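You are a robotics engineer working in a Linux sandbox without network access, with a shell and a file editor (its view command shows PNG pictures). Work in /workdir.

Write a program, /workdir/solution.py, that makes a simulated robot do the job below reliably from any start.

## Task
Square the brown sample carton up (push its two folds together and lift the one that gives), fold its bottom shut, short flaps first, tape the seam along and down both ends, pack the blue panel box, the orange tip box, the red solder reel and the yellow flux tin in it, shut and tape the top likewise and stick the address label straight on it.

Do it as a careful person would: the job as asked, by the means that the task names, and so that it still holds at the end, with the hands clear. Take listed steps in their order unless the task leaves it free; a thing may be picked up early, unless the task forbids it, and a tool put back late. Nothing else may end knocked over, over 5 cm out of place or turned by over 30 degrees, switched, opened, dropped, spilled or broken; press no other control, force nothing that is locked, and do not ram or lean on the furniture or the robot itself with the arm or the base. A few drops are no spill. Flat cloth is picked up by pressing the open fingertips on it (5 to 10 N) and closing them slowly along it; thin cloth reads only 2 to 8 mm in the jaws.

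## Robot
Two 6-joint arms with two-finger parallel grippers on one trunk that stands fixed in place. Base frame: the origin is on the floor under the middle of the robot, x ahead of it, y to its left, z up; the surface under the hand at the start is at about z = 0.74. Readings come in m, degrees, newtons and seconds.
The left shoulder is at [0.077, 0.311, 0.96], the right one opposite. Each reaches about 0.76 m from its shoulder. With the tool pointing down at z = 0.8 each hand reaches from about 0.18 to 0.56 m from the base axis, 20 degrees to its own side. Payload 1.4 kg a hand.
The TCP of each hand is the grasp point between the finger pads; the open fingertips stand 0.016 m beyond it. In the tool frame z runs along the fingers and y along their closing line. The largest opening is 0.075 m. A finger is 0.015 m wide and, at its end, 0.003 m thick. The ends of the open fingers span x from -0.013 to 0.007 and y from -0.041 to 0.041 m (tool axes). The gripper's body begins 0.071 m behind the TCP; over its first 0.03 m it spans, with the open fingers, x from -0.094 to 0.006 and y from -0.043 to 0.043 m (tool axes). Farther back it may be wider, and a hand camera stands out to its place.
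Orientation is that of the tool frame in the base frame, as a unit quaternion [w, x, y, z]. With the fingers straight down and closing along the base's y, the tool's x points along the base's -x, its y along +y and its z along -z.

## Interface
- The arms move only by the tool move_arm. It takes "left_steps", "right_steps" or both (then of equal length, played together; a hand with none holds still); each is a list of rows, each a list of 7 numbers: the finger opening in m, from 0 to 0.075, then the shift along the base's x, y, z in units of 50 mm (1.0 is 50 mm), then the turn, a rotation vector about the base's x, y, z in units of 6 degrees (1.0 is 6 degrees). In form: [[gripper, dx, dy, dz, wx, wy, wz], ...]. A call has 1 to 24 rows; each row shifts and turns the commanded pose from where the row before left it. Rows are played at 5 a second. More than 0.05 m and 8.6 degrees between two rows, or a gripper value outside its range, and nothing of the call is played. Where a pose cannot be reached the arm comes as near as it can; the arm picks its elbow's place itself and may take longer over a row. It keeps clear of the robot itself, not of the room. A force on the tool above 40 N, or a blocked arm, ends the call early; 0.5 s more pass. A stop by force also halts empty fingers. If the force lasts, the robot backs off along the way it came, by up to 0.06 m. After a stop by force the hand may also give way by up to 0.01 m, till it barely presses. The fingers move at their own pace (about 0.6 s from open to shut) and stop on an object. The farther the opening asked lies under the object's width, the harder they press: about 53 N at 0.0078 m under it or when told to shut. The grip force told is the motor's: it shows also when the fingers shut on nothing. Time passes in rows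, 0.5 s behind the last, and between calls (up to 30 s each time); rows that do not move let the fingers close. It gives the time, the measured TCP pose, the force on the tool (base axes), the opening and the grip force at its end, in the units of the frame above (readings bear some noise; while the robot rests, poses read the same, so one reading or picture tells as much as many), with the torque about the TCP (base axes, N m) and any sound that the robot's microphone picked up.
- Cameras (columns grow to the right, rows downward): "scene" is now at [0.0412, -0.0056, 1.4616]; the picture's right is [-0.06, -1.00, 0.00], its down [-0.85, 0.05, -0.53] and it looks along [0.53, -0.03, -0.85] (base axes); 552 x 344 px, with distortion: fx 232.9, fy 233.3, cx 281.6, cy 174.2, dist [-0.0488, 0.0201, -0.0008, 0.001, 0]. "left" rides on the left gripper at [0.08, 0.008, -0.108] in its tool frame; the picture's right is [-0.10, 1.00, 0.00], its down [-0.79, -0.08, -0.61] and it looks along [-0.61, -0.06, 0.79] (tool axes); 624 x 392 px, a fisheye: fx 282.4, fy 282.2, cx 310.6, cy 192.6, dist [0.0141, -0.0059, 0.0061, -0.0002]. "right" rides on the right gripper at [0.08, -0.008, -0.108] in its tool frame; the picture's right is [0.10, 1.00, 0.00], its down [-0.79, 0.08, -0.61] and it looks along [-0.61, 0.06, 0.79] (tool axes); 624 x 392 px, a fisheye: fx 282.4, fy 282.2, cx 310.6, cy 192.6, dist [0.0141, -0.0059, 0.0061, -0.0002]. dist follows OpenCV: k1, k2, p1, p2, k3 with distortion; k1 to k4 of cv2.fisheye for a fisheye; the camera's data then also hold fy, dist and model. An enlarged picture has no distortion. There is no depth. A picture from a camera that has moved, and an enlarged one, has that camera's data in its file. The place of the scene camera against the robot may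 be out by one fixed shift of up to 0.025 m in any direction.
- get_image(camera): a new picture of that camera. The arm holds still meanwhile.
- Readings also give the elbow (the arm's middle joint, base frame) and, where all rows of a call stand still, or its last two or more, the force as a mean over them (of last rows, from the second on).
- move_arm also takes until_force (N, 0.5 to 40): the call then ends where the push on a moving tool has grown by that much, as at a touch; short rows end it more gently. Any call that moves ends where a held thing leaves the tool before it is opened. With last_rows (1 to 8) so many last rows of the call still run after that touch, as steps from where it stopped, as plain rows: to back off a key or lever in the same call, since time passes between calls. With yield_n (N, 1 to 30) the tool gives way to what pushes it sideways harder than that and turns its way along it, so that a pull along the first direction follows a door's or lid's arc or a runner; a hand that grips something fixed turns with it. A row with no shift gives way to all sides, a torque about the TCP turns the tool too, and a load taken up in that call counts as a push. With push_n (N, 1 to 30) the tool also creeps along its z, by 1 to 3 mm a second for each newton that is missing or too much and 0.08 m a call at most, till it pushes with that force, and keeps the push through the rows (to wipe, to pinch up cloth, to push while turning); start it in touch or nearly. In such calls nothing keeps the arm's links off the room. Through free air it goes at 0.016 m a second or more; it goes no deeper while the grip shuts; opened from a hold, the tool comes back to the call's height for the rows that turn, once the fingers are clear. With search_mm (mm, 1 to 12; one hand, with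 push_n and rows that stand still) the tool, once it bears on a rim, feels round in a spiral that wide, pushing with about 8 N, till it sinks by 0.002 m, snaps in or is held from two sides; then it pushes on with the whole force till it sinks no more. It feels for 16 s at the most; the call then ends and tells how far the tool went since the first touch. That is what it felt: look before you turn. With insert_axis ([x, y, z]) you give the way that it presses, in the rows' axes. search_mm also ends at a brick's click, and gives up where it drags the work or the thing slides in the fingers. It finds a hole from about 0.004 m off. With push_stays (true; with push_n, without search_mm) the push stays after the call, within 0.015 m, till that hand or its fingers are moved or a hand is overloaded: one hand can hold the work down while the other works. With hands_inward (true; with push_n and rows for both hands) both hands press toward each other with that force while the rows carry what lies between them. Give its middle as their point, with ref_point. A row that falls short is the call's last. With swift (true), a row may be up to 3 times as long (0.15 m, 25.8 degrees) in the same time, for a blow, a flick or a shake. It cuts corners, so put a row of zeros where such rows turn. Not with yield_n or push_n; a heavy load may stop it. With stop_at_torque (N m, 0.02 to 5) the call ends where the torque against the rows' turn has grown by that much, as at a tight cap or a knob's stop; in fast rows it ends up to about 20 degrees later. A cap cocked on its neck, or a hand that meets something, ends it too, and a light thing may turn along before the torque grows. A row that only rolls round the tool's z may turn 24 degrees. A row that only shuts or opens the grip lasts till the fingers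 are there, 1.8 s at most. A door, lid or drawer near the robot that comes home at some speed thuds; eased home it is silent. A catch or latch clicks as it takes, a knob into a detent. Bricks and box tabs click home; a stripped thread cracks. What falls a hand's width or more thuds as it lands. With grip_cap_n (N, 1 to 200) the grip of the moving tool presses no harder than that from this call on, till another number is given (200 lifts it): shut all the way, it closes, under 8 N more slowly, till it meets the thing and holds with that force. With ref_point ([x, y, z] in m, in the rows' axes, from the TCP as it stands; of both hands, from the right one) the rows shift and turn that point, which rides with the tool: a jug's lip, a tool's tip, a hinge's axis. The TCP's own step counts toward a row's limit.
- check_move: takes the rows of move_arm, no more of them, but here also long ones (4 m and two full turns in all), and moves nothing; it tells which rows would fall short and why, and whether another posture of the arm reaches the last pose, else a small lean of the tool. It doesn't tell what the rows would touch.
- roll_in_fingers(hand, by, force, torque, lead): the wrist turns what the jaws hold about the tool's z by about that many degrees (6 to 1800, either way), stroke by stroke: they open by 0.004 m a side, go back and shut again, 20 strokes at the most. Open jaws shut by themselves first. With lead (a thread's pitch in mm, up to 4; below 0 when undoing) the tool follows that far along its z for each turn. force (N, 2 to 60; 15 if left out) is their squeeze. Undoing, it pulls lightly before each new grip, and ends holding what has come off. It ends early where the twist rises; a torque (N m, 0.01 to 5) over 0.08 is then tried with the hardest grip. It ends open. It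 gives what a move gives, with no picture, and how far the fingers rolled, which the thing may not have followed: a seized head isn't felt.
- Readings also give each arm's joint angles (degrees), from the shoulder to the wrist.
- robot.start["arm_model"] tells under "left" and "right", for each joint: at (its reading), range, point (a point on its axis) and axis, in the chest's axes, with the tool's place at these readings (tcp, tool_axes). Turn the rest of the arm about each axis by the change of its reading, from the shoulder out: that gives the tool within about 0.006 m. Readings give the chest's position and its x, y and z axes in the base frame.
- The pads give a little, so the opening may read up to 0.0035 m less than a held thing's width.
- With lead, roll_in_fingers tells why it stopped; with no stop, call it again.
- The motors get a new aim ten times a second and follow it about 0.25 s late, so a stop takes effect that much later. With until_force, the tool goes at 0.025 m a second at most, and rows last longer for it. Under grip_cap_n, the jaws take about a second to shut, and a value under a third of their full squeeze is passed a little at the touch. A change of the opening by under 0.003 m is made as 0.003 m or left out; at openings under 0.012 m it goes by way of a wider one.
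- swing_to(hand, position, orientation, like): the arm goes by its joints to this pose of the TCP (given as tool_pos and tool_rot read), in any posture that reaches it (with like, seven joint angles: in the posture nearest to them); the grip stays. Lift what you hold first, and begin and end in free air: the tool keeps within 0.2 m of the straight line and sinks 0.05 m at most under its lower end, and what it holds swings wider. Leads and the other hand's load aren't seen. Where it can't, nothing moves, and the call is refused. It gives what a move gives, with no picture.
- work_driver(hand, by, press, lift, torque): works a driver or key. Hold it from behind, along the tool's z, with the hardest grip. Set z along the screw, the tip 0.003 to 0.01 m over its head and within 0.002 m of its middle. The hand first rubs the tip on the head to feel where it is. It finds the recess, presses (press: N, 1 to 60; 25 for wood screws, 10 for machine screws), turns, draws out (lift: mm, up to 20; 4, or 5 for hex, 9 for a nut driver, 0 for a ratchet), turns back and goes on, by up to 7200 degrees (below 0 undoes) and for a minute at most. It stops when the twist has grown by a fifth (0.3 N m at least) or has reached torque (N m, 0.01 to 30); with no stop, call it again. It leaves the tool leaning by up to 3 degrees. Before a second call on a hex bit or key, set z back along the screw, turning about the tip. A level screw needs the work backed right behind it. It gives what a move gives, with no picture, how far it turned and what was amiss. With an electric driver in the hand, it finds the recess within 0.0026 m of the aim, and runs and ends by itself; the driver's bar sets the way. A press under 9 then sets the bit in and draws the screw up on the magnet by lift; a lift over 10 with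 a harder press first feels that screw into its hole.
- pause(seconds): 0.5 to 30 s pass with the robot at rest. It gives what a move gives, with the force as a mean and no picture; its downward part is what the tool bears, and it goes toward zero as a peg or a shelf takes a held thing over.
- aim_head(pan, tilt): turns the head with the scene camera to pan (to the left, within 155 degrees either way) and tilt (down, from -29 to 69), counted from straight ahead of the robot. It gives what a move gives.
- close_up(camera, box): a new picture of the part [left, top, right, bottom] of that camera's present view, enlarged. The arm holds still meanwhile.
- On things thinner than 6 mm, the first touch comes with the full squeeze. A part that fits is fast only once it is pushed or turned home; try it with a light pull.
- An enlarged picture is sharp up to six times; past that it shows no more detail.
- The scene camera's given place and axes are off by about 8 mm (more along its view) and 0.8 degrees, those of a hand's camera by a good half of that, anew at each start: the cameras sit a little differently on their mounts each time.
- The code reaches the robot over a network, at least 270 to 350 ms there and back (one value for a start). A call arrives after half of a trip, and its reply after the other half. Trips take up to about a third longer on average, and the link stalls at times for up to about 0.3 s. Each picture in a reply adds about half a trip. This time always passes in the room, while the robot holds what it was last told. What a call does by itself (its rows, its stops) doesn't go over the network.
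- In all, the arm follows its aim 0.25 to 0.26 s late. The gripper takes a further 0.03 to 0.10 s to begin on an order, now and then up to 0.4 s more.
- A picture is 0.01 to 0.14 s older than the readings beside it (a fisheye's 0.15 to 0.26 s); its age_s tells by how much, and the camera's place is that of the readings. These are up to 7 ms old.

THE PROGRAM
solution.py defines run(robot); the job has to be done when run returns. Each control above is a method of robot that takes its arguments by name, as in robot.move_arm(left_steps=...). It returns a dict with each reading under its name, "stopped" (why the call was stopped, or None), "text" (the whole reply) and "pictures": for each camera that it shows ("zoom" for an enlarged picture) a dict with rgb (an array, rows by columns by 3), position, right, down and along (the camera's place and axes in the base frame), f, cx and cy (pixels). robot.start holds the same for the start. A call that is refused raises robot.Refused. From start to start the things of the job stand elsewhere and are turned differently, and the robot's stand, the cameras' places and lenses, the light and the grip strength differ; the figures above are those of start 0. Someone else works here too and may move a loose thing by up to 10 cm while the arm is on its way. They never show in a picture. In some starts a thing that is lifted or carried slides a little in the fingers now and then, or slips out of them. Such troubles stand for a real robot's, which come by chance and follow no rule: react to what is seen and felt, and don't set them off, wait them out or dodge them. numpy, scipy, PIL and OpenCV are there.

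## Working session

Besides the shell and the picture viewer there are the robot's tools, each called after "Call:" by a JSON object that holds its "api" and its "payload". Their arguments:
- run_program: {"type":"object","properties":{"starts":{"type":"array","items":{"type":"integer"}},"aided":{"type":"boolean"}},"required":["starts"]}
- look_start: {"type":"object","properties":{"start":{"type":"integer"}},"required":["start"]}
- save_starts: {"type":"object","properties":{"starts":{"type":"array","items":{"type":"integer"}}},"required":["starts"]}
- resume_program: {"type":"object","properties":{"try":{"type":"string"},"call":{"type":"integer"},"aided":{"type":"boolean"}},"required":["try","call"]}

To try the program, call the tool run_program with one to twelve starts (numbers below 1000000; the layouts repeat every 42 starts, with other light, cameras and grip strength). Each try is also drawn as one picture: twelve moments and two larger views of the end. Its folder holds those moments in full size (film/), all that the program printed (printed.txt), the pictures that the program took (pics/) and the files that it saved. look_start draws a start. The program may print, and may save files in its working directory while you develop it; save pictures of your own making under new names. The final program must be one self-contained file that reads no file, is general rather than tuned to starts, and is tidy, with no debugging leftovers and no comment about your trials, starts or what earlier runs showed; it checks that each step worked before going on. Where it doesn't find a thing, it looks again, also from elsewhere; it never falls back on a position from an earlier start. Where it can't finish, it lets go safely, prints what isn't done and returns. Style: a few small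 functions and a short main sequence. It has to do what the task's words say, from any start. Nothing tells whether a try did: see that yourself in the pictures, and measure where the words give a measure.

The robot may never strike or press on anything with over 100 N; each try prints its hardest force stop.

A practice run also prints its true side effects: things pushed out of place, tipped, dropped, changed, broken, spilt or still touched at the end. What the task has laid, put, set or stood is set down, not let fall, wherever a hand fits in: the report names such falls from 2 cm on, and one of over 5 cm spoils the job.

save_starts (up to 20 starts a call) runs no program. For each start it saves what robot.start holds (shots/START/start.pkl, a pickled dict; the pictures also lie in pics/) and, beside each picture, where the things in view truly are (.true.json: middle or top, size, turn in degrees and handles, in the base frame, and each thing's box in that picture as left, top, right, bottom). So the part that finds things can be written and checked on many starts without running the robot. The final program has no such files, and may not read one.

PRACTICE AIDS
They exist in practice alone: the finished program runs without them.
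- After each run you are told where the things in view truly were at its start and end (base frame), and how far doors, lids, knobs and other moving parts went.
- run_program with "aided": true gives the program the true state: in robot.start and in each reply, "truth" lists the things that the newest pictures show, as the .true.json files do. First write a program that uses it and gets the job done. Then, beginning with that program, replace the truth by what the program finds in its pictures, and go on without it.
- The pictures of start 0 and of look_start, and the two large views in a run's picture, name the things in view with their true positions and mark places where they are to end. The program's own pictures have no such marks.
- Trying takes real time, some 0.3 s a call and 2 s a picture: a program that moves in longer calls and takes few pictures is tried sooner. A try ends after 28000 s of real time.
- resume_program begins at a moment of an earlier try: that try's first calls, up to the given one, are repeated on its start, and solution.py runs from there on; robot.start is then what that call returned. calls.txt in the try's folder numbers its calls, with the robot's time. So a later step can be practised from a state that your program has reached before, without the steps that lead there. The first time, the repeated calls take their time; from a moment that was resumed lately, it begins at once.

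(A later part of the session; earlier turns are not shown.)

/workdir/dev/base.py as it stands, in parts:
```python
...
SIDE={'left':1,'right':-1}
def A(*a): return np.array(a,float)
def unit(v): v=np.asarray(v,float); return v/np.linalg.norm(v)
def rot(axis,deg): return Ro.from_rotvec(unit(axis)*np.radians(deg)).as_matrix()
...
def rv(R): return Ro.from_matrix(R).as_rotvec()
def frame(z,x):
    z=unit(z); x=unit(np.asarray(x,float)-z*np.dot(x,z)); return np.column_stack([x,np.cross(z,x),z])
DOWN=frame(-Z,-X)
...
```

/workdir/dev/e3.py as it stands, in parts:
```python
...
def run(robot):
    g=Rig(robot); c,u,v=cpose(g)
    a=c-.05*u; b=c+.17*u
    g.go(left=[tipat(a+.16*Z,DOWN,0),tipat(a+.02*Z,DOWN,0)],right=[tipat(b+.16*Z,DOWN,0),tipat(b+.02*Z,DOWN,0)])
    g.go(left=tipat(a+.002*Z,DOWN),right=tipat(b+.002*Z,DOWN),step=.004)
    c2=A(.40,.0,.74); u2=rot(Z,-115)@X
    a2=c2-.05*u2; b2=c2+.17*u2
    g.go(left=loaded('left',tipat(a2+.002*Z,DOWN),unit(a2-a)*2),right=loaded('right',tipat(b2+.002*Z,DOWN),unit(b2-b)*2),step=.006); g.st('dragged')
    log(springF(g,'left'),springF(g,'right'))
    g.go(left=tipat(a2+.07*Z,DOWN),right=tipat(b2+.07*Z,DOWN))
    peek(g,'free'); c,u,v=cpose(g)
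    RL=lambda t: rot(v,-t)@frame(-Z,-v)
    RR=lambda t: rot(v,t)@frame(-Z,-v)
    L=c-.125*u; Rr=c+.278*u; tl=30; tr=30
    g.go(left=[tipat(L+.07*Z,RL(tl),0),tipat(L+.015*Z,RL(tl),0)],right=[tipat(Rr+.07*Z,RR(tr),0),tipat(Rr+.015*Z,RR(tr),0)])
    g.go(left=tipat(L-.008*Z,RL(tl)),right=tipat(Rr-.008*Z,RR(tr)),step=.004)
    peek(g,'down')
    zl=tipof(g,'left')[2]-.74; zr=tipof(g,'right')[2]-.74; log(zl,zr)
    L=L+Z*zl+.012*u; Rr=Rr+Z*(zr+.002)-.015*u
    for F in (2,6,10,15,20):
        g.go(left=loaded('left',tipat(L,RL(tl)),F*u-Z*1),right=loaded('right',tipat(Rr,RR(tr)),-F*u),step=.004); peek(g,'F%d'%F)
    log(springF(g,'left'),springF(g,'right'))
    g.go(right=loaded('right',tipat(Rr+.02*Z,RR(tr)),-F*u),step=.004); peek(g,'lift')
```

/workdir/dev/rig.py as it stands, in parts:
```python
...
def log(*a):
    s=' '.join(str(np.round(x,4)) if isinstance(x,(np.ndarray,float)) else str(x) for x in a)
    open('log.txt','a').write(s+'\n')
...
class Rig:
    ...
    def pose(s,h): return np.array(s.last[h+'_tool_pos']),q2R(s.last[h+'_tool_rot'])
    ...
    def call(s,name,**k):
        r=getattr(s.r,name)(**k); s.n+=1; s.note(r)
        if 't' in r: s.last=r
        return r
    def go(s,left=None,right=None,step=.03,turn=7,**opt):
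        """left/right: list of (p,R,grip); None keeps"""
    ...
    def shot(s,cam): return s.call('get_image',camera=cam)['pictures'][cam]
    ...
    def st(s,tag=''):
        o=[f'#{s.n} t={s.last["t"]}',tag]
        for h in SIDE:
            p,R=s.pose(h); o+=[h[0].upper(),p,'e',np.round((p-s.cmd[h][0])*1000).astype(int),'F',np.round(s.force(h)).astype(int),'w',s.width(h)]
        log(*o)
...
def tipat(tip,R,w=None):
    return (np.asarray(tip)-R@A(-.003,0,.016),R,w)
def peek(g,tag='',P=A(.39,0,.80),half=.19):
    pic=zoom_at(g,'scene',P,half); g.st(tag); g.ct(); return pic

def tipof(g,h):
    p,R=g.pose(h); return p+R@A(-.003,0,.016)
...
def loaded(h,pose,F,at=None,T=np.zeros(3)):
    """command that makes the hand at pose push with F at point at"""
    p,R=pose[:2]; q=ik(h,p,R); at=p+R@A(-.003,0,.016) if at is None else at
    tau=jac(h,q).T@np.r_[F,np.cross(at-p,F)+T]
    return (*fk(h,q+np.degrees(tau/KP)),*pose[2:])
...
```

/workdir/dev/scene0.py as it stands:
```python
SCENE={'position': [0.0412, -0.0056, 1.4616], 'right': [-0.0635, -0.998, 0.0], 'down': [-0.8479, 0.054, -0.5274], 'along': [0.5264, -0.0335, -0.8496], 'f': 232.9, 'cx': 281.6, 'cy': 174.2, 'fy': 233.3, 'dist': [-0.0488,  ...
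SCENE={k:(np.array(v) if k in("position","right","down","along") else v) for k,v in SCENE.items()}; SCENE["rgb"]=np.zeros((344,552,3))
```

Call:
{"api": "run_program", "payload": {"starts": [0], "aided": true}}

```text
start 0: the program ran to its end; ended at 33 s after 20 calls; force stops 0; side effects: none; picture: runs/010_start0/film.png
truly, at the start (base frame, m): brown sample carton middle [0.383, 0.045, 0.742], turned -84.0 degrees; blue panel box middle [0.605, 0.133, 0.759], turned -42.0 degrees; brown sample carton inside top [0.341, 0.041, 0.818], turned -84.0 degrees; orange tip box middle [0.675, -0.425, 0.752], turned 100.0 degrees; red solder reel middle [0.546, 0.259, 0.756], turned 84.0 degrees; yellow flux tin middle [0.498, -0.507, 0.755], turned 174.0 degrees; address label middle [0.324, 0.3, 0.815], turned -103.0 degrees; label feeder middle [0.356, 0.293, 0.777], turned -103.0 degrees; red tape gun middle [0.419, -0.306, 0.769], turned 10.0 degrees; brown sample carton right bottom flap middle [0.32, -0.148, 0.744], turned to -0.0 degrees (shut 90.0, open 0.0); brown sample carton back bottom flap middle [0.313, -0.113, 0.751], turned to 0.0 degrees (shut 90.0, open 0.0); brown sample carton right wall middle [0.402, -0.139, 0.744], turned to 2.0 degrees (shut 90.0, open 0.0)
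truly, at the end (base frame, m): brown sample carton middle [0.414, -0.003, 0.742], turned -118.0 degrees; blue panel box middle [0.605, 0.133, 0.759], turned -42.0 degrees; brown sample carton inside top [0.377, 0.017, 0.818], turned -118.0 degrees; orange tip box middle [0.675, -0.425, 0.752], turned 100.0 degrees; red solder reel middle [0.546, 0.259, 0.756], turned 84.0 degrees; yellow flux tin middle [0.498, -0.507, 0.755], turned 174.0 degrees; address label middle [0.324, 0.3, 0.815], turned -103.0 degrees; brown sample carton left wall middle [0.431, 0.028, 0.748], turned to 2.0 degrees (shut 90.0, open 0.0); brown sample carton left bottom flap middle [0.358, 0.067, 0.748], turned to 0.0 degrees (shut 90.0, open 0.0); brown sample carton front bottom flap middle [0.338, 0.038, 0.742], turned to 0.1 degrees (shut 90.0, open 0.0); brown sample carton right wall middle [0.326, -0.166, 0.744], turned to 2.0 degrees (shut 90.0, open 0.0); brown sample carton left top flap middle [0.503, -0.011, 0.748], turned to 0.0 degrees (shut 90.0, open 0.0); brown sample carton back wall middle [0.343, -0.135, 0.751], turned to 178.0 degrees (shut 90.0, open 0.0); brown sample carton right top flap middle [0.399, -0.205, 0.744], turned to -0.0 degrees (shut 90.0, open 0.0); brown sample carton front top flap middle [0.49, -0.044, 0.742], turned to 0.1 degrees (shut 90.0, open 0.0); brown sample carton back top flap middle [0.419, -0.176, 0.751], turned to 0.0 degrees (shut 90.0, open 0.0)
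truly, parts that move: brown sample carton right bottom flap turns from 90 (shut) to 0 (open) degrees: -0 at the start, -0 to -0 on the way, 0 at the end; brown sample carton back bottom flap turns from 90 (shut) to 0 (open) degrees: 0 at the start, 0 to 0 on the way, 0 at the end; brown sample carton right wall turns from 90 (shut) to 0 (open) degrees: 2 at the start, 2 to 2 on the way, 2 at the end; brown sample carton left wall turns from 90 (shut) to 0 (open) degrees: 2 at the start, 2 to 2 on the way, 2 at the end; brown sample carton back wall turns from 90 (shut) to 0 (open) degrees: 178 at the start, 178 to 178 on the way, 178 at the end; brown sample carton left bottom flap turns from 90 (shut) to 0 (open) degrees: 0 at the start, 0 to 0 on the way, 0 at the end; brown sample carton left top flap turns from 90 (shut) to 0 (open) degrees: 0 at the start, 0 to 0 on the way, 0 at the end; brown sample carton back top flap turns from 90 (shut) to 0 (open) degrees: 0 at the start, 0 to 0 on the way, 0 at the end
```

```bash
cd /workdir; cat $(dev/last)/log.txt; dev/v 4 420
```

```text
#3 t=10.7 dragged L [0.4332 0.0381 0.7688] e [3 4 8] F [0 1 2] w 0.0 R [ 0.3335 -0.1469  0.7672] e [25 14 10] F [3 2 5] w 0.0
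(array([ 0.2,  1.3, -0.4, -0.4, -1.3,  0.1]), array([ 9.6, -6.8, -2.8,  1.4,  2.5, -0.3])) (array([ 0.1,  1.6,  1.5,  2.9,  1.1, -0.1]), array([-3.1, -1. , -5.9, -0.1, -0.1, -0. ]))
#5 t=12.1 free L [0.4172 0.0466 0.8241] e [-1  1 -2] F [ 3 -2  0] w 0.0 R [ 0.3243 -0.1534  0.8252] e [-1  1 -1] F [ 0  0 -1] w 0.0
    C [0.415, -0.003, 0.742] -118.0 0 [0.22, 0.096, 0.004] bbf=0 btf=0 bw=178 fbf=0 lbf=0 ltf=0 lw=2 rbf=0 rw=2
  ! 7 ["right hand out of reach, approached as far as the arm can: row 1 (row 1: the arm would meet the robot's body; short by 0.003 m and 0.0 degrees)"]
#8 t=16.2 down L [0.4745 0.1146 0.7672] e [0 0 0] F [ 2 -1  0] w 0.0 R [ 0.2795 -0.255   0.7709] e [0 0 0] F [0 0 1] w 0.0
    C [0.415, -0.003, 0.742] -118.0 0 [0.22, 0.096, 0.004] btf=0 bw=178 fbf=0 ftf=0 lbf=0 ltf=0 lw=2 rbf=0 rw=2
0.0133 0.017
#10 t=18.8 F2 L [0.4618 0.1009 0.7612] e [-1  3 -5] F [-6  3  0] w 0.0 R [ 0.2882 -0.2364  0.7738] e [-2  0 -3] F [ 1 -1  1] w 0.0
    C [0.414, -0.003, 0.742] -118.0 0 [0.22, 0.096, 0.004] bbf=0 btf=0 bw=178 fbf=0 lbf=0 ltf=0 lw=2 rbf=0 rw=2
#12 t=21.5 F6 L [0.4495 0.0833 0.7674] e [-2  2 -4] F [-1  1  0] w 0.0 R [ 0.2991 -0.2273  0.7819] e [-1  1 -2] F [0 0 1] w 0.0
    C [0.414, -0.003, 0.742] -118.0 0 [0.22, 0.096, 0.004] btf=0 bw=178 fbf=0 ftf=0 lbf=0 ltf=0 lw=2 rbf=0 rw=2
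#14 t=24.1 F10 L [0.4385 0.0676 0.7743] e [-1  3 -3] F [0 1 0] w 0.0 R [ 0.3075 -0.2196  0.7898] e [-1  0 -3] F [ 2  0 -2] w 0.0
    C [0.414, -0.003, 0.742] -118.0 0 [0.22, 0.096, 0.004] btf=0 bw=178 fbf=0 ftf=0 lbf=0 ltf=0 lw=2 rbf=0 rw=2
#16 t=26.9 F15 L [0.4231 0.0478 0.7816] e [-1  3 -4] F [-1  0 -1] w 0.0 R [ 0.3179 -0.2094  0.8016] e [ 0  0 -2] F [-1 -1  0] w 0.0
    C [0.414, -0.003, 0.742] -118.0 0 [0.22, 0.096, 0.004] btf=0 bw=178 fbf=0 ftf=0 lbf=0 ltf=0 lw=2 rbf=0 rw=2
#18 t=29.7 F20 L [0.4078 0.0298 0.7913] e [-1  3 -4] F [ 8 -2 -2] w 0.0 R [ 0.3253 -0.1995  0.8131] e [-1  0 -3] F [-2  1  1] w 0.0
    C [0.414, -0.003, 0.742] -118.0 0 [0.22, 0.096, 0.004] btf=0 bw=178 fbf=0 ftf=0 lbf=0 ltf=0 lw=2 rbf=0 rw=2
(array([ 0.3,  0.3, -1.7,  1.1,  0.3,  0.6]), array([34.2, -9.1,  0.2,  1.4,  6.3, -6.5])) (array([ 0.1, -0.6, -0.4,  0.7, -0.2, -0.4]), array([ 0.1, -1. ,  4.6, -0.5,  0.4,  0.4]))
#20 t=32.3 lift L [0.4076 0.0301 0.7908] e [-2  3 -5] F [ 2  0 -1] w 0.0 R [ 0.3237 -0.1987  0.833 ] e [-1  0 -3] F [ 0  0 -1] w 0.0
    C [0.414, -0.003, 0.742] -118.0 0 [0.22, 0.096, 0.004] btf=0 bw=178 fbf=0 ftf=0 lbf=0 ltf=0 lw=2 rbf=0 rw=2
```

View /workdir/view/a.png

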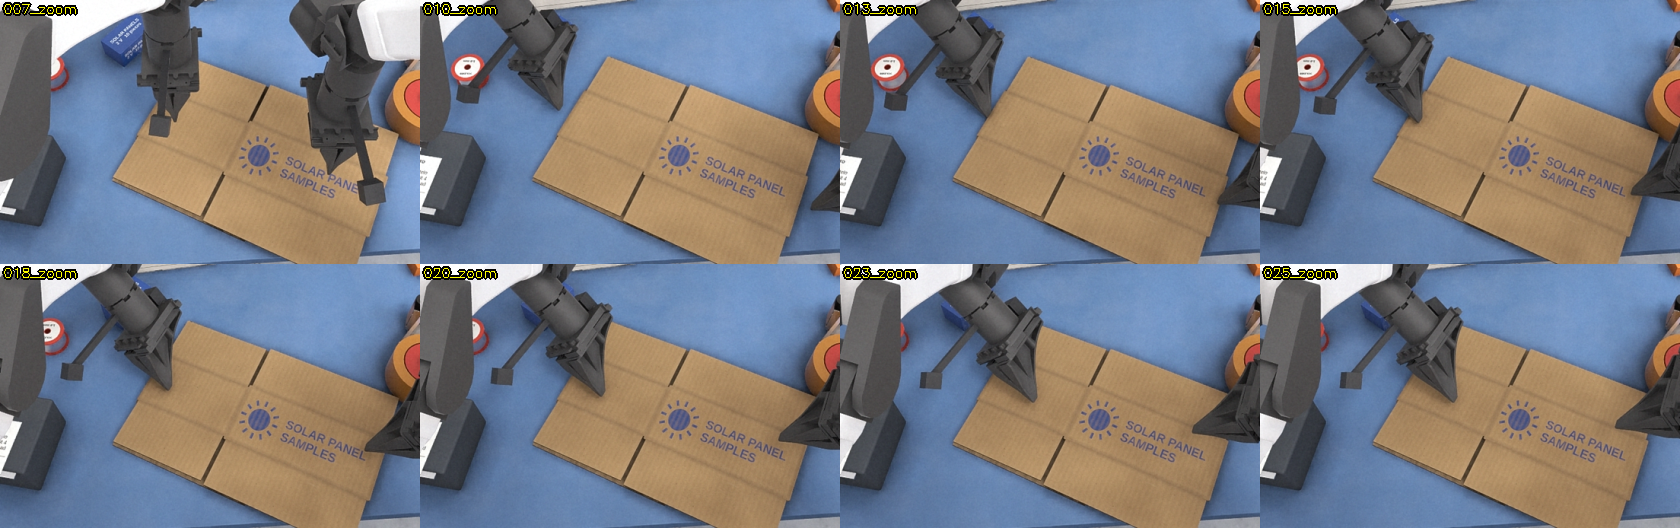

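```bash
cd /workdir; cat > dev/e5.py <<'EOF'
import re
def row(a,b,w=0): return [w,*map(float,(b[0]-a[0])/.05),*map(float,np.degrees(rv(b[1]@a[1].T))/6)]
def run(robot):
    g=Rig(robot)
    g.go(left=(A(.38,.10,.85),DOWN,0),right=(A(.38,-.3,.85),DOWN,0))
    def probe(tag,a,d,n=22):
        s=g.cmd['right']; rows=[row(s,(A(.38,-.3,.85),a[1])),row((A(.38,-.3,.85),a[1]),a)]+[[0,*map(float,d/.05),0,0,0]]*n
        t=g.r.check_move(right_steps=rows)['text']
        m=re.search(r'row (\d+): (.*?); short by ([\d.]+)',t)
        if m: k=int(m[1])-2; log(tag,'stop at',a[0]+d*k-unit(d)*float(m[3]),k,m[2])
        else: log(tag,t[:100])
    for y in(-.45,-.3,-.15,0):
        for z in(.74,.80,.86,.93):
            probe('down',(A(.36,y,z),DOWN),A(-.012,0,0))
    for y in(-.3,-.1):
        for z in(.76,.84):
            probe('camleft',(A(.36,y,z),frame(-Z,Y if y<-.2 else A(-1,1,0))),A(-.012,0,0))
    for y in(-.3,-.1):
        for z in(.80,.9):
            probe('fwd45',(A(.50,y,z),rot(Y,-45)@DOWN),A(-.012,0,0))
    probe('other down',(A(.38,-.1,.85),DOWN),A(0,.01,0))
    probe('other lean',(A(.38,-.1,.85),rot(X,40)@DOWN),A(0,.01,0))
    probe('other lean80',(A(.38,-.1,.85),rot(X,80)@DOWN),A(0,.01,0))
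    probe('other lean80 high',(A(.38,-.1,.95),rot(X,60)@DOWN),A(0,.01,0))
    g.call('aim_head',pan=-30,tilt=69); g.shot('scene')
    g.go(right=(A(.36,-.1,.83),rot(Y,25)@frame(-Z,A(-1,-.6,0)),.075)); g.shot('right')
EOF
dev/mk dev/e5.py
```

```text
10:25:11
```

Call:
{"api": "run_program", "payload": {"starts": [0]}}

```text
start 0: the program ran to its end; ended at 19 s after 33 calls; force stops 0; side effects: none; picture: runs/011_start0/film.png
truly, at the start (base frame, m): brown sample carton middle [0.383, 0.045, 0.742], turned -84.0 degrees; blue panel box middle [0.605, 0.133, 0.759], turned -42.0 degrees; brown sample carton inside top [0.341, 0.041, 0.818], turned -84.0 degrees; orange tip box middle [0.675, -0.425, 0.752], turned 100.0 degrees; red solder reel middle [0.546, 0.259, 0.756], turned 84.0 degrees; yellow flux tin middle [0.498, -0.507, 0.755], turned 174.0 degrees; address label middle [0.324, 0.3, 0.815], turned -103.0 degrees; label feeder middle [0.356, 0.293, 0.777], turned -103.0 degrees; red tape gun middle [0.419, -0.306, 0.769], turned 10.0 degrees; brown sample carton right bottom flap middle [0.32, -0.148, 0.744], turned to -0.0 degrees (shut 90.0, open 0.0); brown sample carton back bottom flap middle [0.313, -0.113, 0.751], turned to 0.0 degrees (shut 90.0, open 0.0); brown sample carton right wall middle [0.402, -0.139, 0.744], turned to 2.0 degrees (shut 90.0, open 0.0)
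truly, at the end (base frame, m): brown sample carton middle [0.383, 0.045, 0.742], turned -84.0 degrees; blue panel box middle [0.605, 0.133, 0.759], turned -42.0 degrees; brown sample carton inside top [0.341, 0.041, 0.818], turned -84.0 degrees; orange tip box middle [0.675, -0.425, 0.752], turned 100.0 degrees; red solder reel middle [0.546, 0.259, 0.756], turned 84.0 degrees; yellow flux tin middle [0.498, -0.507, 0.755], turned 174.0 degrees; address label middle [0.324, 0.3, 0.815], turned -103.0 degrees; brown sample carton back wall middle [0.399, -0.104, 0.751], turned to 178.0 degrees (shut 90.0, open 0.0); brown sample carton back bottom flap middle [0.313, -0.113, 0.751], turned to 0.0 degrees (shut 90.0, open 0.0); brown sample carton left wall middle [0.379, 0.08, 0.748], turned to 2.0 degrees (shut 90.0, open 0.0); brown sample carton left top flap middle [0.461, 0.088, 0.748], turned to 0.0 degrees (shut 90.0, open 0.0); brown sample carton left bottom flap middle [0.297, 0.071, 0.748], turned to 0.0 degrees (shut 90.0, open 0.0); brown sample carton back top flap middle [0.484, -0.095, 0.751], turned to 0.0 degrees (shut 90.0, open 0.0); brown sample carton front top flap middle [0.469, 0.054, 0.742], turned to 0.0 degrees (shut 90.0, open 0.0); brown sample carton front bottom flap middle [0.297, 0.036, 0.742], turned to 0.0 degrees (shut 90.0, open 0.0); label feeder middle [0.356, 0.293, 0.777], turned -103.0 degrees
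truly, parts that move: brown sample carton right bottom flap turns from 90 (shut) to 0 (open) degrees: -0 at the start, -0 to -0 on the way, -0 at the end; brown sample carton back bottom flap turns from 90 (shut) to 0 (open) degrees: 0 at the start, 0 to 0 on the way, 0 at the end; brown sample carton right wall turns from 90 (shut) to 0 (open) degrees: 2 at the start, 2 to 2 on the way, 2 at the end; brown sample carton left wall turns from 90 (shut) to 0 (open) degrees: 2 at the start, 2 to 2 on the way, 2 at the end; brown sample carton left top flap turns from 90 (shut) to 0 (open) degrees: 0 at the start, 0 to 0 on the way, 0 at the end; brown sample carton left bottom flap turns from 90 (shut) to 0 (open) degrees: 0 at the start, 0 to 0 on the way, 0 at the end; brown sample carton front top flap turns from 90 (shut) to 0 (open) degrees: 0 at the start, 0 to 0 on the way, 0 at the end; brown sample carton front bottom flap turns from 90 (shut) to 0 (open) degrees: 0 at the start, 0 to 0 on the way, 0 at the end
```

```bash
cd /workdir; cat $(dev/last)/log.txt; dev/v 2 700
```

```text
down stop at [ 0.173 -0.45   0.74 ] 16 the arm would meet the robot's body
down stop at [ 0.173 -0.45   0.8  ] 16 the arm would meet the robot's body
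down every row is in reach
down every row is in reach
down stop at [ 0.264 -0.3    0.74 ] 9 the arm would meet the robot's body
down stop at [ 0.217 -0.3    0.8  ] 13 the arm would meet the robot's body
down stop at [ 0.228 -0.3    0.86 ] 12 the arm would meet the robot's body
down stop at [ 0.181 -0.3    0.93 ] 16 the arm would meet the robot's body
down stop at [ 0.263 -0.15   0.74 ] 9 the arm would meet the robot's body
down stop at [ 0.173 -0.15   0.8  ] 16 the arm would meet the robot's body
down stop at [ 0.173 -0.15   0.86 ] 16 the arm would meet the robot's body
down every row is in reach
down stop at [0.387 0.    0.74 ] 0 the arm would meet the other arm
down stop at [0.389 0.    0.8  ] 0 the arm would meet the other arm
down stop at [0.397 0.    0.86 ] 0 the arm would meet the other arm
down stop at [0.378 0.    0.93 ] 0 the arm would meet the other arm
camleft stop at [ 0.208 -0.3    0.76 ] 13 the arm would meet the robot's body
camleft stop at [ 0.174 -0.3    0.84 ] 16 the arm would meet the robot's body
camleft stop at [ 0.195 -0.1    0.76 ] 14 the arm would meet the robot's body
camleft stop at [ 0.176 -0.1    0.84 ] 16 the arm would meet the robot's body
fwd45 stop at [ 0.324 -0.3    0.8  ] 15 the arm would meet the robot's body
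fwd45 stop at [ 0.284 -0.3    0.9  ] 19 the arm would meet the robot's body
fwd45 stop at [ 0.324 -0.1    0.8  ] 15 the arm would meet the robot's body
fwd45 every row is in reach
other down stop at [ 0.38  -0.045  0.85 ] 6 the arm would meet the other arm
other lean stop at [0.38  0.069 0.85 ] 18 the arm would meet the other arm
other lean80 stop at [ 0.38  -0.112  0.85 ] -1 joint 4 at its end (1 is at the shoulder)
other lean80 high stop at [0.38  0.078 0.95 ] 19 the arm would meet the other arm
```

View /workdir/view/a.png

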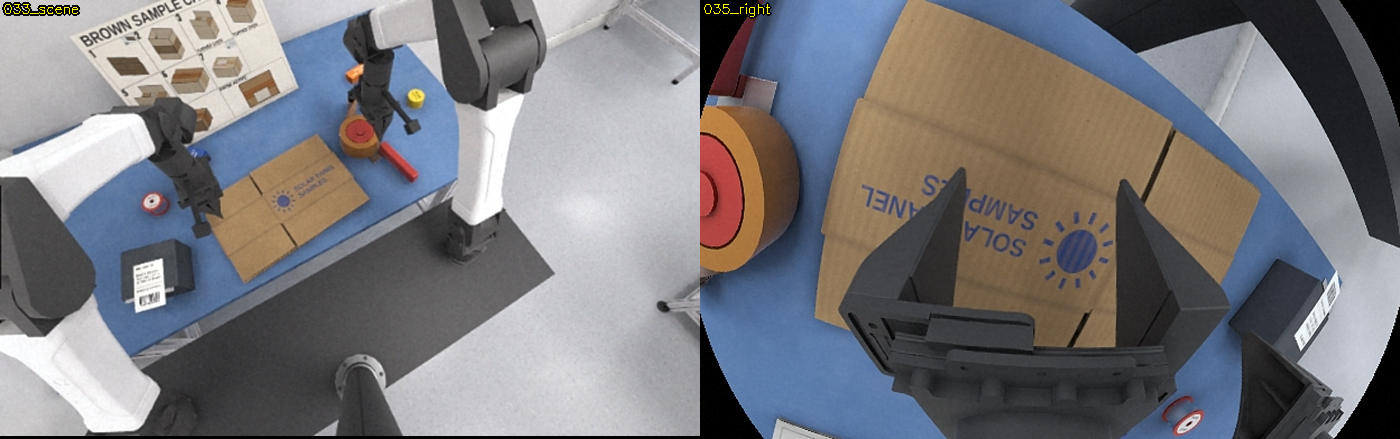

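```bash
cd /workdir; sed -i 's/c2=A(.40,.0,.74); u2=rot(Z,-115)@X/c2=A(.385,.025,.74); u2=rot(Z,-102)@X/; s/tl=30; tr=30/tl=28; tr=22/; s/    log(springF.*//' dev/e3.py; dev/mk dev/e3.py
```

```text
10:26:04
```

Call:
{"api": "run_program", "payload": {"starts": [0], "aided": true}}

```text
start 0: the program ran to its end; ended at 32 s after 20 calls; force stops 0; side effects: so gun was pushed out of place; so carton is still touched; so carton left is still touched; picture: runs/012_start0/film.png
truly, at the start (base frame, m): brown sample carton middle [0.383, 0.045, 0.742], turned -84.0 degrees; blue panel box middle [0.605, 0.133, 0.759], turned -42.0 degrees; brown sample carton inside top [0.341, 0.041, 0.818], turned -84.0 degrees; orange tip box middle [0.675, -0.425, 0.752], turned 100.0 degrees; red solder reel middle [0.546, 0.259, 0.756], turned 84.0 degrees; yellow flux tin middle [0.498, -0.507, 0.755], turned 174.0 degrees; address label middle [0.324, 0.3, 0.815], turned -103.0 degrees; label feeder middle [0.356, 0.293, 0.777], turned -103.0 degrees; red tape gun middle [0.419, -0.306, 0.769], turned 10.0 degrees; brown sample carton right bottom flap middle [0.32, -0.148, 0.744], turned to -0.0 degrees (shut 90.0, open 0.0); brown sample carton back bottom flap middle [0.313, -0.113, 0.751], turned to 0.0 degrees (shut 90.0, open 0.0); brown sample carton right wall middle [0.402, -0.139, 0.744], turned to 2.0 degrees (shut 90.0, open 0.0)
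truly, at the end (base frame, m): brown sample carton middle [0.376, -0.042, 0.758], turned -89.0 degrees; blue panel box middle [0.605, 0.133, 0.759], turned -42.0 degrees; brown sample carton inside top [0.334, -0.049, 0.834], turned -89.0 degrees; orange tip box middle [0.675, -0.425, 0.752], turned 100.0 degrees; red solder reel middle [0.546, 0.259, 0.756], turned 84.0 degrees; yellow flux tin middle [0.498, -0.507, 0.755], turned 174.0 degrees; address label middle [0.324, 0.3, 0.815], turned -103.0 degrees; brown sample carton back wall middle [0.379, -0.192, 0.755], turned to 178.0 degrees (shut 90.0, open 0.0); brown sample carton left wall middle [0.375, -0.007, 0.767], turned to 2.0 degrees (shut 90.0, open 0.0); brown sample carton back bottom flap middle [0.293, -0.194, 0.755], turned to 0.0 degrees (shut 90.0, open 0.0); brown sample carton left top flap middle [0.458, -0.005, 0.767], turned to 0.0 degrees (shut 90.0, open 0.0); brown sample carton back top flap middle [0.466, -0.19, 0.755], turned to 0.0 degrees (shut 90.0, open 0.0); brown sample carton left bottom flap middle [0.293, -0.009, 0.767], turned to 0.0 degrees (shut 90.0, open 0.0); brown sample carton front top flap middle [0.462, -0.04, 0.758], turned to 0.0 degrees (shut 90.0, open 0.0); brown sample carton front bottom flap middle [0.29, -0.043, 0.758], turned to 0.1 degrees (shut 90.0, open 0.0); red tape gun middle [0.419, -0.357, 0.769], turned -4.0 degrees
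truly, parts that move: brown sample carton right bottom flap turns from 90 (shut) to 0 (open) degrees: -0 at the start, -0 to 0.1 on the way, 0.1 at the end; brown sample carton back bottom flap turns from 90 (shut) to 0 (open) degrees: 0 at the start, 0 to 0 on the way, 0 at the end; brown sample carton right wall turns from 90 (shut) to 0 (open) degrees: 2 at the start, 2 to 2 on the way, 2 at the end; brown sample carton back wall turns from 90 (shut) to 0 (open) degrees: 178 at the start, 178 to 178 on the way, 178 at the end; brown sample carton left wall turns from 90 (shut) to 0 (open) degrees: 2 at the start, 2 to 2 on the way, 2 at the end; brown sample carton left bottom flap turns from 90 (shut) to 0 (open) degrees: 0 at the start, 0 to 0 on the way, 0 at the end; brown sample carton left top flap turns from 90 (shut) to 0 (open) degrees: 0 at the start, 0 to 0 on the way, 0 at the end; brown sample carton back top flap turns from 90 (shut) to 0 (open) degrees: 0 at the start, 0 to 0 on the way, 0 at the end
```

```bash
cd /workdir; cat $(dev/last)/log.txt; dev/v 4 420
```

```text
#3 t=9.7 dragged L [0.4047 0.0721 0.7663] e [0 9 6] F [3 1 2] w 0.0 R [ 0.3596 -0.1365  0.7681] e [29 11 11] F [4 0 5] w 0.0
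#5 t=11.1 free L [0.3918 0.0762 0.823 ] e [-1  2 -3] F [-6  3  0] w 0.0 R [ 0.3456 -0.1403  0.8245] e [-1  1 -2] F [-1 -2 -2] w 0.0
    C [0.398, 0.027, 0.742] -101.0 0 [0.22, 0.096, 0.004] bbf=0 btf=0 bw=178 fbf=0 lbf=0 ltf=0 lw=2 rbf=0 rw=2
#8 t=16.0 down L [0.4219 0.1568 0.7543] e [ 2 -1  8] F [-1  1  4] w 0.0 R [ 0.3415 -0.251   0.7608] e [ 1  0 14] F [-4 -1 11] w 0.0
    C [0.398, 0.027, 0.742] -101.0 0 [0.22, 0.096, 0.004] bw=178 fbf=0 lbf=0 ltf=0 lw=2 rbf=0 rw=2
0.0001 0.006
#10 t=18.9 F2 L [0.418  0.1423 0.7552] e [3 3 1] F [2 0 0] w 0.0 R [ 0.3455 -0.2313  0.764 ] e [-1 -2 -2] F [ 0 -1  0] w 0.0
    C [0.397, 0.029, 0.742] -100.0 0 [0.22, 0.096, 0.004] bbf=0 bw=178 ftf=0 lbf=0 ltf=0 lw=2 rbf=0 rw=2
#12 t=21.3 F6 L [0.4096 0.1289 0.7575] e [ 0  6 -3] F [-4  1  0] w 0.0 R [ 0.3505 -0.2165  0.7705] e [ 0 -1 -1] F [1 0 0] w 0.0
    C [0.386, 0.015, 0.742] -95.0 0 [0.22, 0.096, 0.004] bbf=0 btf=0 bw=178 lbf=0 ltf=0 lw=2 rbf=0 rw=2
#14 t=23.8 F10 L [0.4028 0.1139 0.7625] e [-2  7 -4] F [-2  1  0] w 0.0 R [ 0.3534 -0.2029  0.777 ] e [-1 -1 -1] F [ 1 -1 -1] w 0.0
    C [0.383, -0.002, 0.745] -93.0 1 [0.22, 0.096, 0.004] bbf=0 btf=0 bw=178 ftf=0 lbf=0 ltf=0 lw=2 rbf=0 rw=2
#16 t=26.3 F15 L [0.3971 0.0948 0.7713] e [ 0  7 -5] F [ 0  1 -1] w 0.0 R [ 0.3574 -0.1866  0.7871] e [ 0 -2 -1] F [ 0 -1  1] w 0.0
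    C [0.381, -0.022, 0.75] -91.0 3 [0.22, 0.096, 0.004] bbf=0 btf=0 bw=178 ftf=0 lbf=0 ltf=0 lw=2 rbf=0 rw=2
#18 t=29.0 F20 L [0.3878 0.0769 0.7805] e [-2  6 -5] F [-5  2  1] w 0.0 R [ 0.3591 -0.1695  0.7981] e [-1 -1 -1] F [ 0 -1  0] w 0.0
    C [0.376, -0.042, 0.758] -89.0 5 [0.22, 0.096, 0.004] bbf=0 btf=0 bw=178 ftf=0 lbf=0 ltf=0 lw=2 rbf=0 rw=2
#20 t=31.3 lift L [0.3883 0.0767 0.7809] e [-1  6 -5] F [-1  2  0] w 0.0 R [ 0.3588 -0.1698  0.8166] e [-1 -1 -2] F [ 0  1 -2] w 0.0
    C [0.376, -0.042, 0.758] -89.0 5 [0.22, 0.096, 0.004] bbf=0 btf=0 bw=178 ftf=0 lbf=0 ltf=0 lw=2 rbf=0 rw=2
```

View /workdir/view/a.png

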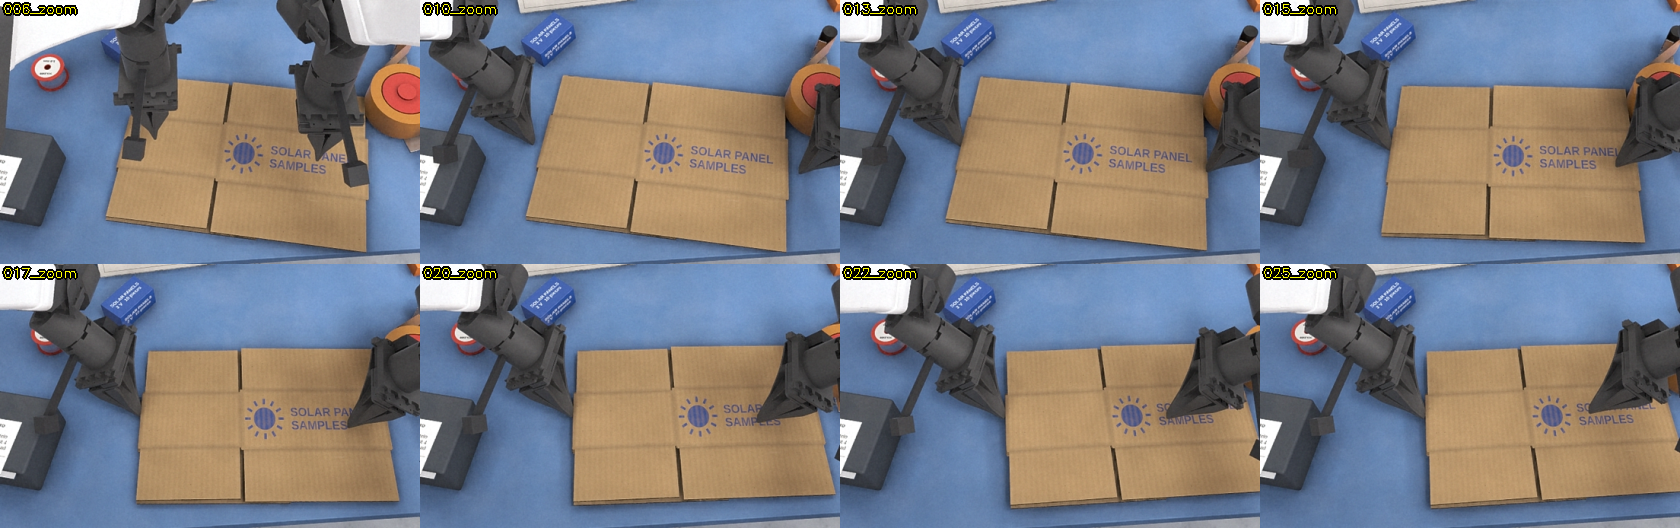

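```bash
cd /workdir; cat >> dev/rig.py <<'EOF'
def resync(g):
    for h in SIDE: g.cmd[h]=(*g.pose(h),g.cmd[h][2])
def cpose(g):
    C=g.truth['C']; u=rot(Z,C['yaw'])@X; return A(*C['centre'][:2],.74),u,np.cross(Z,u)
EOF
cat > dev/e4.py <<'EOF'
def run(robot):
    g=Rig(robot); g.scene=SCENE
    l,r=g.cmd['left'],g.cmd['right']
    g.go(left=[(l[0]+A(0,.03,-.02),),(A(.37,.12,.85),DOWN)],right=(A(.37,-.2,.85),DOWN)); resync(g)
    peek(g,'free'); c,u,v=cpose(g)
    a=c-.05*u; b=c+.17*u
    g.go(left=tipat(a+.03*Z,DOWN,0),right=tipat(b+.03*Z,DOWN,0))
    g.go(left=tipat(a+.002*Z,DOWN),right=tipat(b+.002*Z,DOWN),step=.004)
    c2=A(.35,.0,.74); u2=rot(Z,-92)@X
    a2=c2-.05*u2; b2=c2+.17*u2
    g.go(left=loaded('left',tipat(a2+.002*Z,DOWN),unit(a2-a)*2),right=loaded('right',tipat(b2+.002*Z,DOWN),unit(b2-b)*2),step=.006); g.st('dragged')
    g.go(left=tipat(a2+.07*Z,DOWN),right=tipat(b2+.07*Z,DOWN))
    peek(g,'free'); c,u,v=cpose(g)
    RL=lambda t: rot(v,-t)@frame(-Z,-v)
    RR=lambda t: rot(v,t)@frame(-Z,-v)
    L=c-.125*u-.01*v; Rr=c+.275*u-.01*v; tl=28; tr=22
    g.go(left=[tipat(L+.07*Z,RL(tl),0),tipat(L+.015*Z,RL(tl),0)],right=[tipat(Rr+.07*Z,RR(tr),0),tipat(Rr+.015*Z,RR(tr),0)])
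    g.go(left=tipat(L-.008*Z,RL(tl)),right=tipat(Rr-.008*Z,RR(tr)),step=.004)
    peek(g,'down')
    zl=tipof(g,'left')[2]-.74; zr=tipof(g,'right')[2]-.74; log(zl,zr)
    L=L+Z*(zl-.001)+.02*u; Rr=Rr+Z*(zr+.002)-.022*u
    for F in (0,4,10,15,20,25):
        g.go(left=loaded('left',tipat(L,RL(tl)),F*u-Z*1),right=loaded('right',tipat(Rr,RR(tr)),-F*u),step=.004); peek(g,'F%d'%F)
EOF
dev/mk dev/scene0.py dev/e4.py
```

```text
10:28:02
```

Call:
{"api": "resume_program", "payload": {"try": "012_start0", "call": 19, "aided": true}}

```text
start 0: the program ran to its end; ended at 65 s after 22 calls; force stops 0; side effects: so carton is still touched; so carton right is still touched; picture: runs/013_start0/film.png
truly, at the start (base frame, m): brown sample carton middle [0.383, 0.045, 0.742], turned -84.0 degrees; blue panel box middle [0.605, 0.133, 0.759], turned -42.0 degrees; brown sample carton inside top [0.341, 0.041, 0.818], turned -84.0 degrees; orange tip box middle [0.675, -0.425, 0.752], turned 100.0 degrees; red solder reel middle [0.546, 0.259, 0.756], turned 84.0 degrees; yellow flux tin middle [0.498, -0.507, 0.755], turned 174.0 degrees; address label middle [0.324, 0.3, 0.815], turned -103.0 degrees; label feeder middle [0.356, 0.293, 0.777], turned -103.0 degrees; red tape gun middle [0.419, -0.306, 0.769], turned 10.0 degrees; brown sample carton right bottom flap middle [0.32, -0.148, 0.744], turned to -0.0 degrees (shut 90.0, open 0.0); brown sample carton back bottom flap middle [0.313, -0.113, 0.751], turned to 0.0 degrees (shut 90.0, open 0.0); brown sample carton right wall middle [0.402, -0.139, 0.744], turned to 2.0 degrees (shut 90.0, open 0.0)
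truly, at the end (base frame, m): brown sample carton middle [0.351, 0.006, 0.742], turned -90.0 degrees; blue panel box middle [0.605, 0.133, 0.759], turned -42.0 degrees; brown sample carton inside top [0.309, 0.006, 0.818], turned -90.0 degrees; orange tip box middle [0.675, -0.425, 0.752], turned 100.0 degrees; red solder reel middle [0.546, 0.259, 0.756], turned 84.0 degrees; yellow flux tin middle [0.498, -0.507, 0.755], turned 174.0 degrees; address label middle [0.324, 0.3, 0.815], turned -103.0 degrees; brown sample carton left wall middle [0.351, 0.041, 0.749], turned to 2.6 degrees (shut 90.0, open 0.0); brown sample carton right wall middle [0.351, -0.18, 0.745], turned to 2.6 degrees (shut 90.0, open 0.0); brown sample carton left bottom flap middle [0.269, 0.041, 0.749], turned to 0.1 degrees (shut 90.0, open 0.0); brown sample carton right bottom flap middle [0.268, -0.179, 0.745], turned to 0.1 degrees (shut 90.0, open 0.0); brown sample carton back wall middle [0.351, -0.144, 0.752], turned to 177.4 degrees (shut 90.0, open 0.0); brown sample carton left top flap middle [0.434, 0.041, 0.749], turned to 0.0 degrees (shut 90.0, open 0.0); brown sample carton front bottom flap middle [0.265, 0.006, 0.742], turned to 0.1 degrees (shut 90.0, open 0.0); red tape gun middle [0.419, -0.356, 0.769], turned -4.0 degrees; brown sample carton back bottom flap middle [0.265, -0.144, 0.752], turned to 0.0 degrees (shut 90.0, open 0.0)
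truly, parts that move: brown sample carton right bottom flap turns from 90 (shut) to 0 (open) degrees: -0 at the start, -0 to 0.1 on the way, 0.1 at the end; brown sample carton back bottom flap turns from 90 (shut) to 0 (open) degrees: 0 at the start, 0 to 0 on the way, 0 at the end; brown sample carton right wall turns from 90 (shut) to 0 (open) degrees: 2 at the start, 2 to 2.6 on the way, 2.6 at the end; brown sample carton back wall turns from 90 (shut) to 0 (open) degrees: 178 at the start, 177.4 to 178 on the way, 177.4 at the end; brown sample carton left wall turns from 90 (shut) to 0 (open) degrees: 2 at the start, 2 to 2.6 on the way, 2.6 at the end; brown sample carton left bottom flap turns from 90 (shut) to 0 (open) degrees: 0 at the start, 0 to 0.1 on the way, 0.1 at the end; brown sample carton left top flap turns from 90 (shut) to 0 (open) degrees: 0 at the start, 0 to 0 on the way, 0 at the end; brown sample carton back top flap turns from 90 (shut) to 0 (open) degrees: 0 at the start, 0 to 0 on the way, 0 at the end
```

```bash
cd /workdir; cat $(dev/last)/log.txt; dev/v 4 420
```

```text
#2 t=35.0 free L [0.3713 0.114  0.8523] e [0 0 0] F [ 5 -2 -1] w 0.0 R [ 0.3715 -0.1991  0.8537] e [0 0 0] F [ 0 -1  1] w 0.0
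    C [0.374, -0.041, 0.742] -88.0 0 [0.22, 0.096, 0.004] bbf=0 btf=0 bw=178 lbf=0 ltf=0 lw=2 rbf=0 rw=2
#5 t=42.7 dragged L [0.3453 0.0506 0.7663] e [  6 -12  10] F [ 2 -2  3] w 0.0 R [ 0.3476 -0.1666  0.7675] e [15 -2  9] F [ 2 -2  6] w 0.0
#7 t=44.2 free L [0.3478 0.05   0.8251] e [-1  0 -1] F [-1  0  0] w 0.0 R [ 0.3399 -0.1702  0.822 ] e [-1  0 -4] F [ 3  1 -2] w 0.0
    C [0.348, -0.001, 0.742] -90.0 0 [0.22, 0.096, 0.004] bbf=0 btf=0 bw=178 ftf=0 lbf=0 ltf=0 lw=2 rbf=0 rw=2
#10 t=48.9 down L [0.336  0.1305 0.7547] e [ 1 -1  9] F [-1  1  5] w 0.0 R [ 0.3376 -0.2801  0.7573] e [ 3  2 10] F [-3  0  8] w 0.0
    C [0.348, -0.001, 0.742] -90.0 0 [0.22, 0.096, 0.004] bbf=0 bw=178 fbf=0 lbf=0 ltf=0 lw=2 rbf=0 rw=2
0.0006 0.0025
#12 t=51.7 F0 L [0.3351 0.127  0.7556] e [ 1 14  4] F [1 6 6] w 0.0 R [ 0.3353 -0.2606  0.7568] e [ 0 -1 -3] F [ 2 -1 -1] w 0.0
    C [0.35, 0.007, 0.742] -91.0 0 [0.22, 0.096, 0.004] bbf=0 bw=178 fbf=0 lbf=0 ltf=0 lw=2 rbf=0 rw=2
#14 t=54.1 F4 L [0.3349 0.1196 0.7558] e [-3 21 -3] F [0 6 2] w 0.0 R [ 0.3352 -0.259   0.7578] e [  2 -14  -6] F [ 1 -5  0] w 0.0
    C [0.35, 0.007, 0.742] -91.0 0 [0.22, 0.096, 0.004] bbf=0 bw=178 fbf=0 lbf=0 ltf=0 lw=2 rbf=0 rw=2
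#16 t=56.8 F10 L [0.3353 0.1173 0.7565] e [ -6  41 -15] F [-1 12  3] w 0.0 R [ 0.3362 -0.2579  0.7585] e [  7 -34 -14] F [  0 -11   0] w 0.0
    C [0.35, 0.006, 0.742] -90.0 0 [0.22, 0.096, 0.004] bbf=0 bw=178 fbf=0 lbf=0 ltf=0 lw=2 rbf=0 rw=2
#18 t=59.5 F15 L [0.3358 0.1158 0.7571] e [ -7  57 -27] F [ 1 17  2] w 0.0 R [ 0.3376 -0.2569  0.7584] e [ 12 -51 -22] F [  0 -14   0] w 0.0
    C [0.351, 0.006, 0.742] -90.0 0 [0.22, 0.096, 0.004] bbf=0 bw=178 fbf=0 lbf=0 ltf=0 lw=2 rbf=0 rw=2
#20 t=62.0 F20 L [0.3357 0.1146 0.7574] e [ -8  72 -39] F [-1 21  4] w 0.0 R [ 0.3385 -0.2558  0.7599] e [ 16 -66 -30] F [  1 -19  -2] w 0.0
    C [0.351, 0.006, 0.742] -90.0 0 [0.22, 0.096, 0.004] bbf=0 bw=177 fbf=0 lbf=0 ltf=0 lw=2 rbf=0 rw=2
#22 t=64.5 F25 L [0.3364 0.113  0.758 ] e [ -6  86 -52] F [ 1 24  2] w 0.0 R [ 0.3389 -0.2548  0.7603] e [ 21 -80 -40] F [  0 -23   1] w 0.0
    C [0.351, 0.006, 0.742] -90.0 0 [0.22, 0.096, 0.004] bbf=0 bw=177 fbf=0 lbf=0 ltf=0 lw=2 rbf=0 rw=2
```

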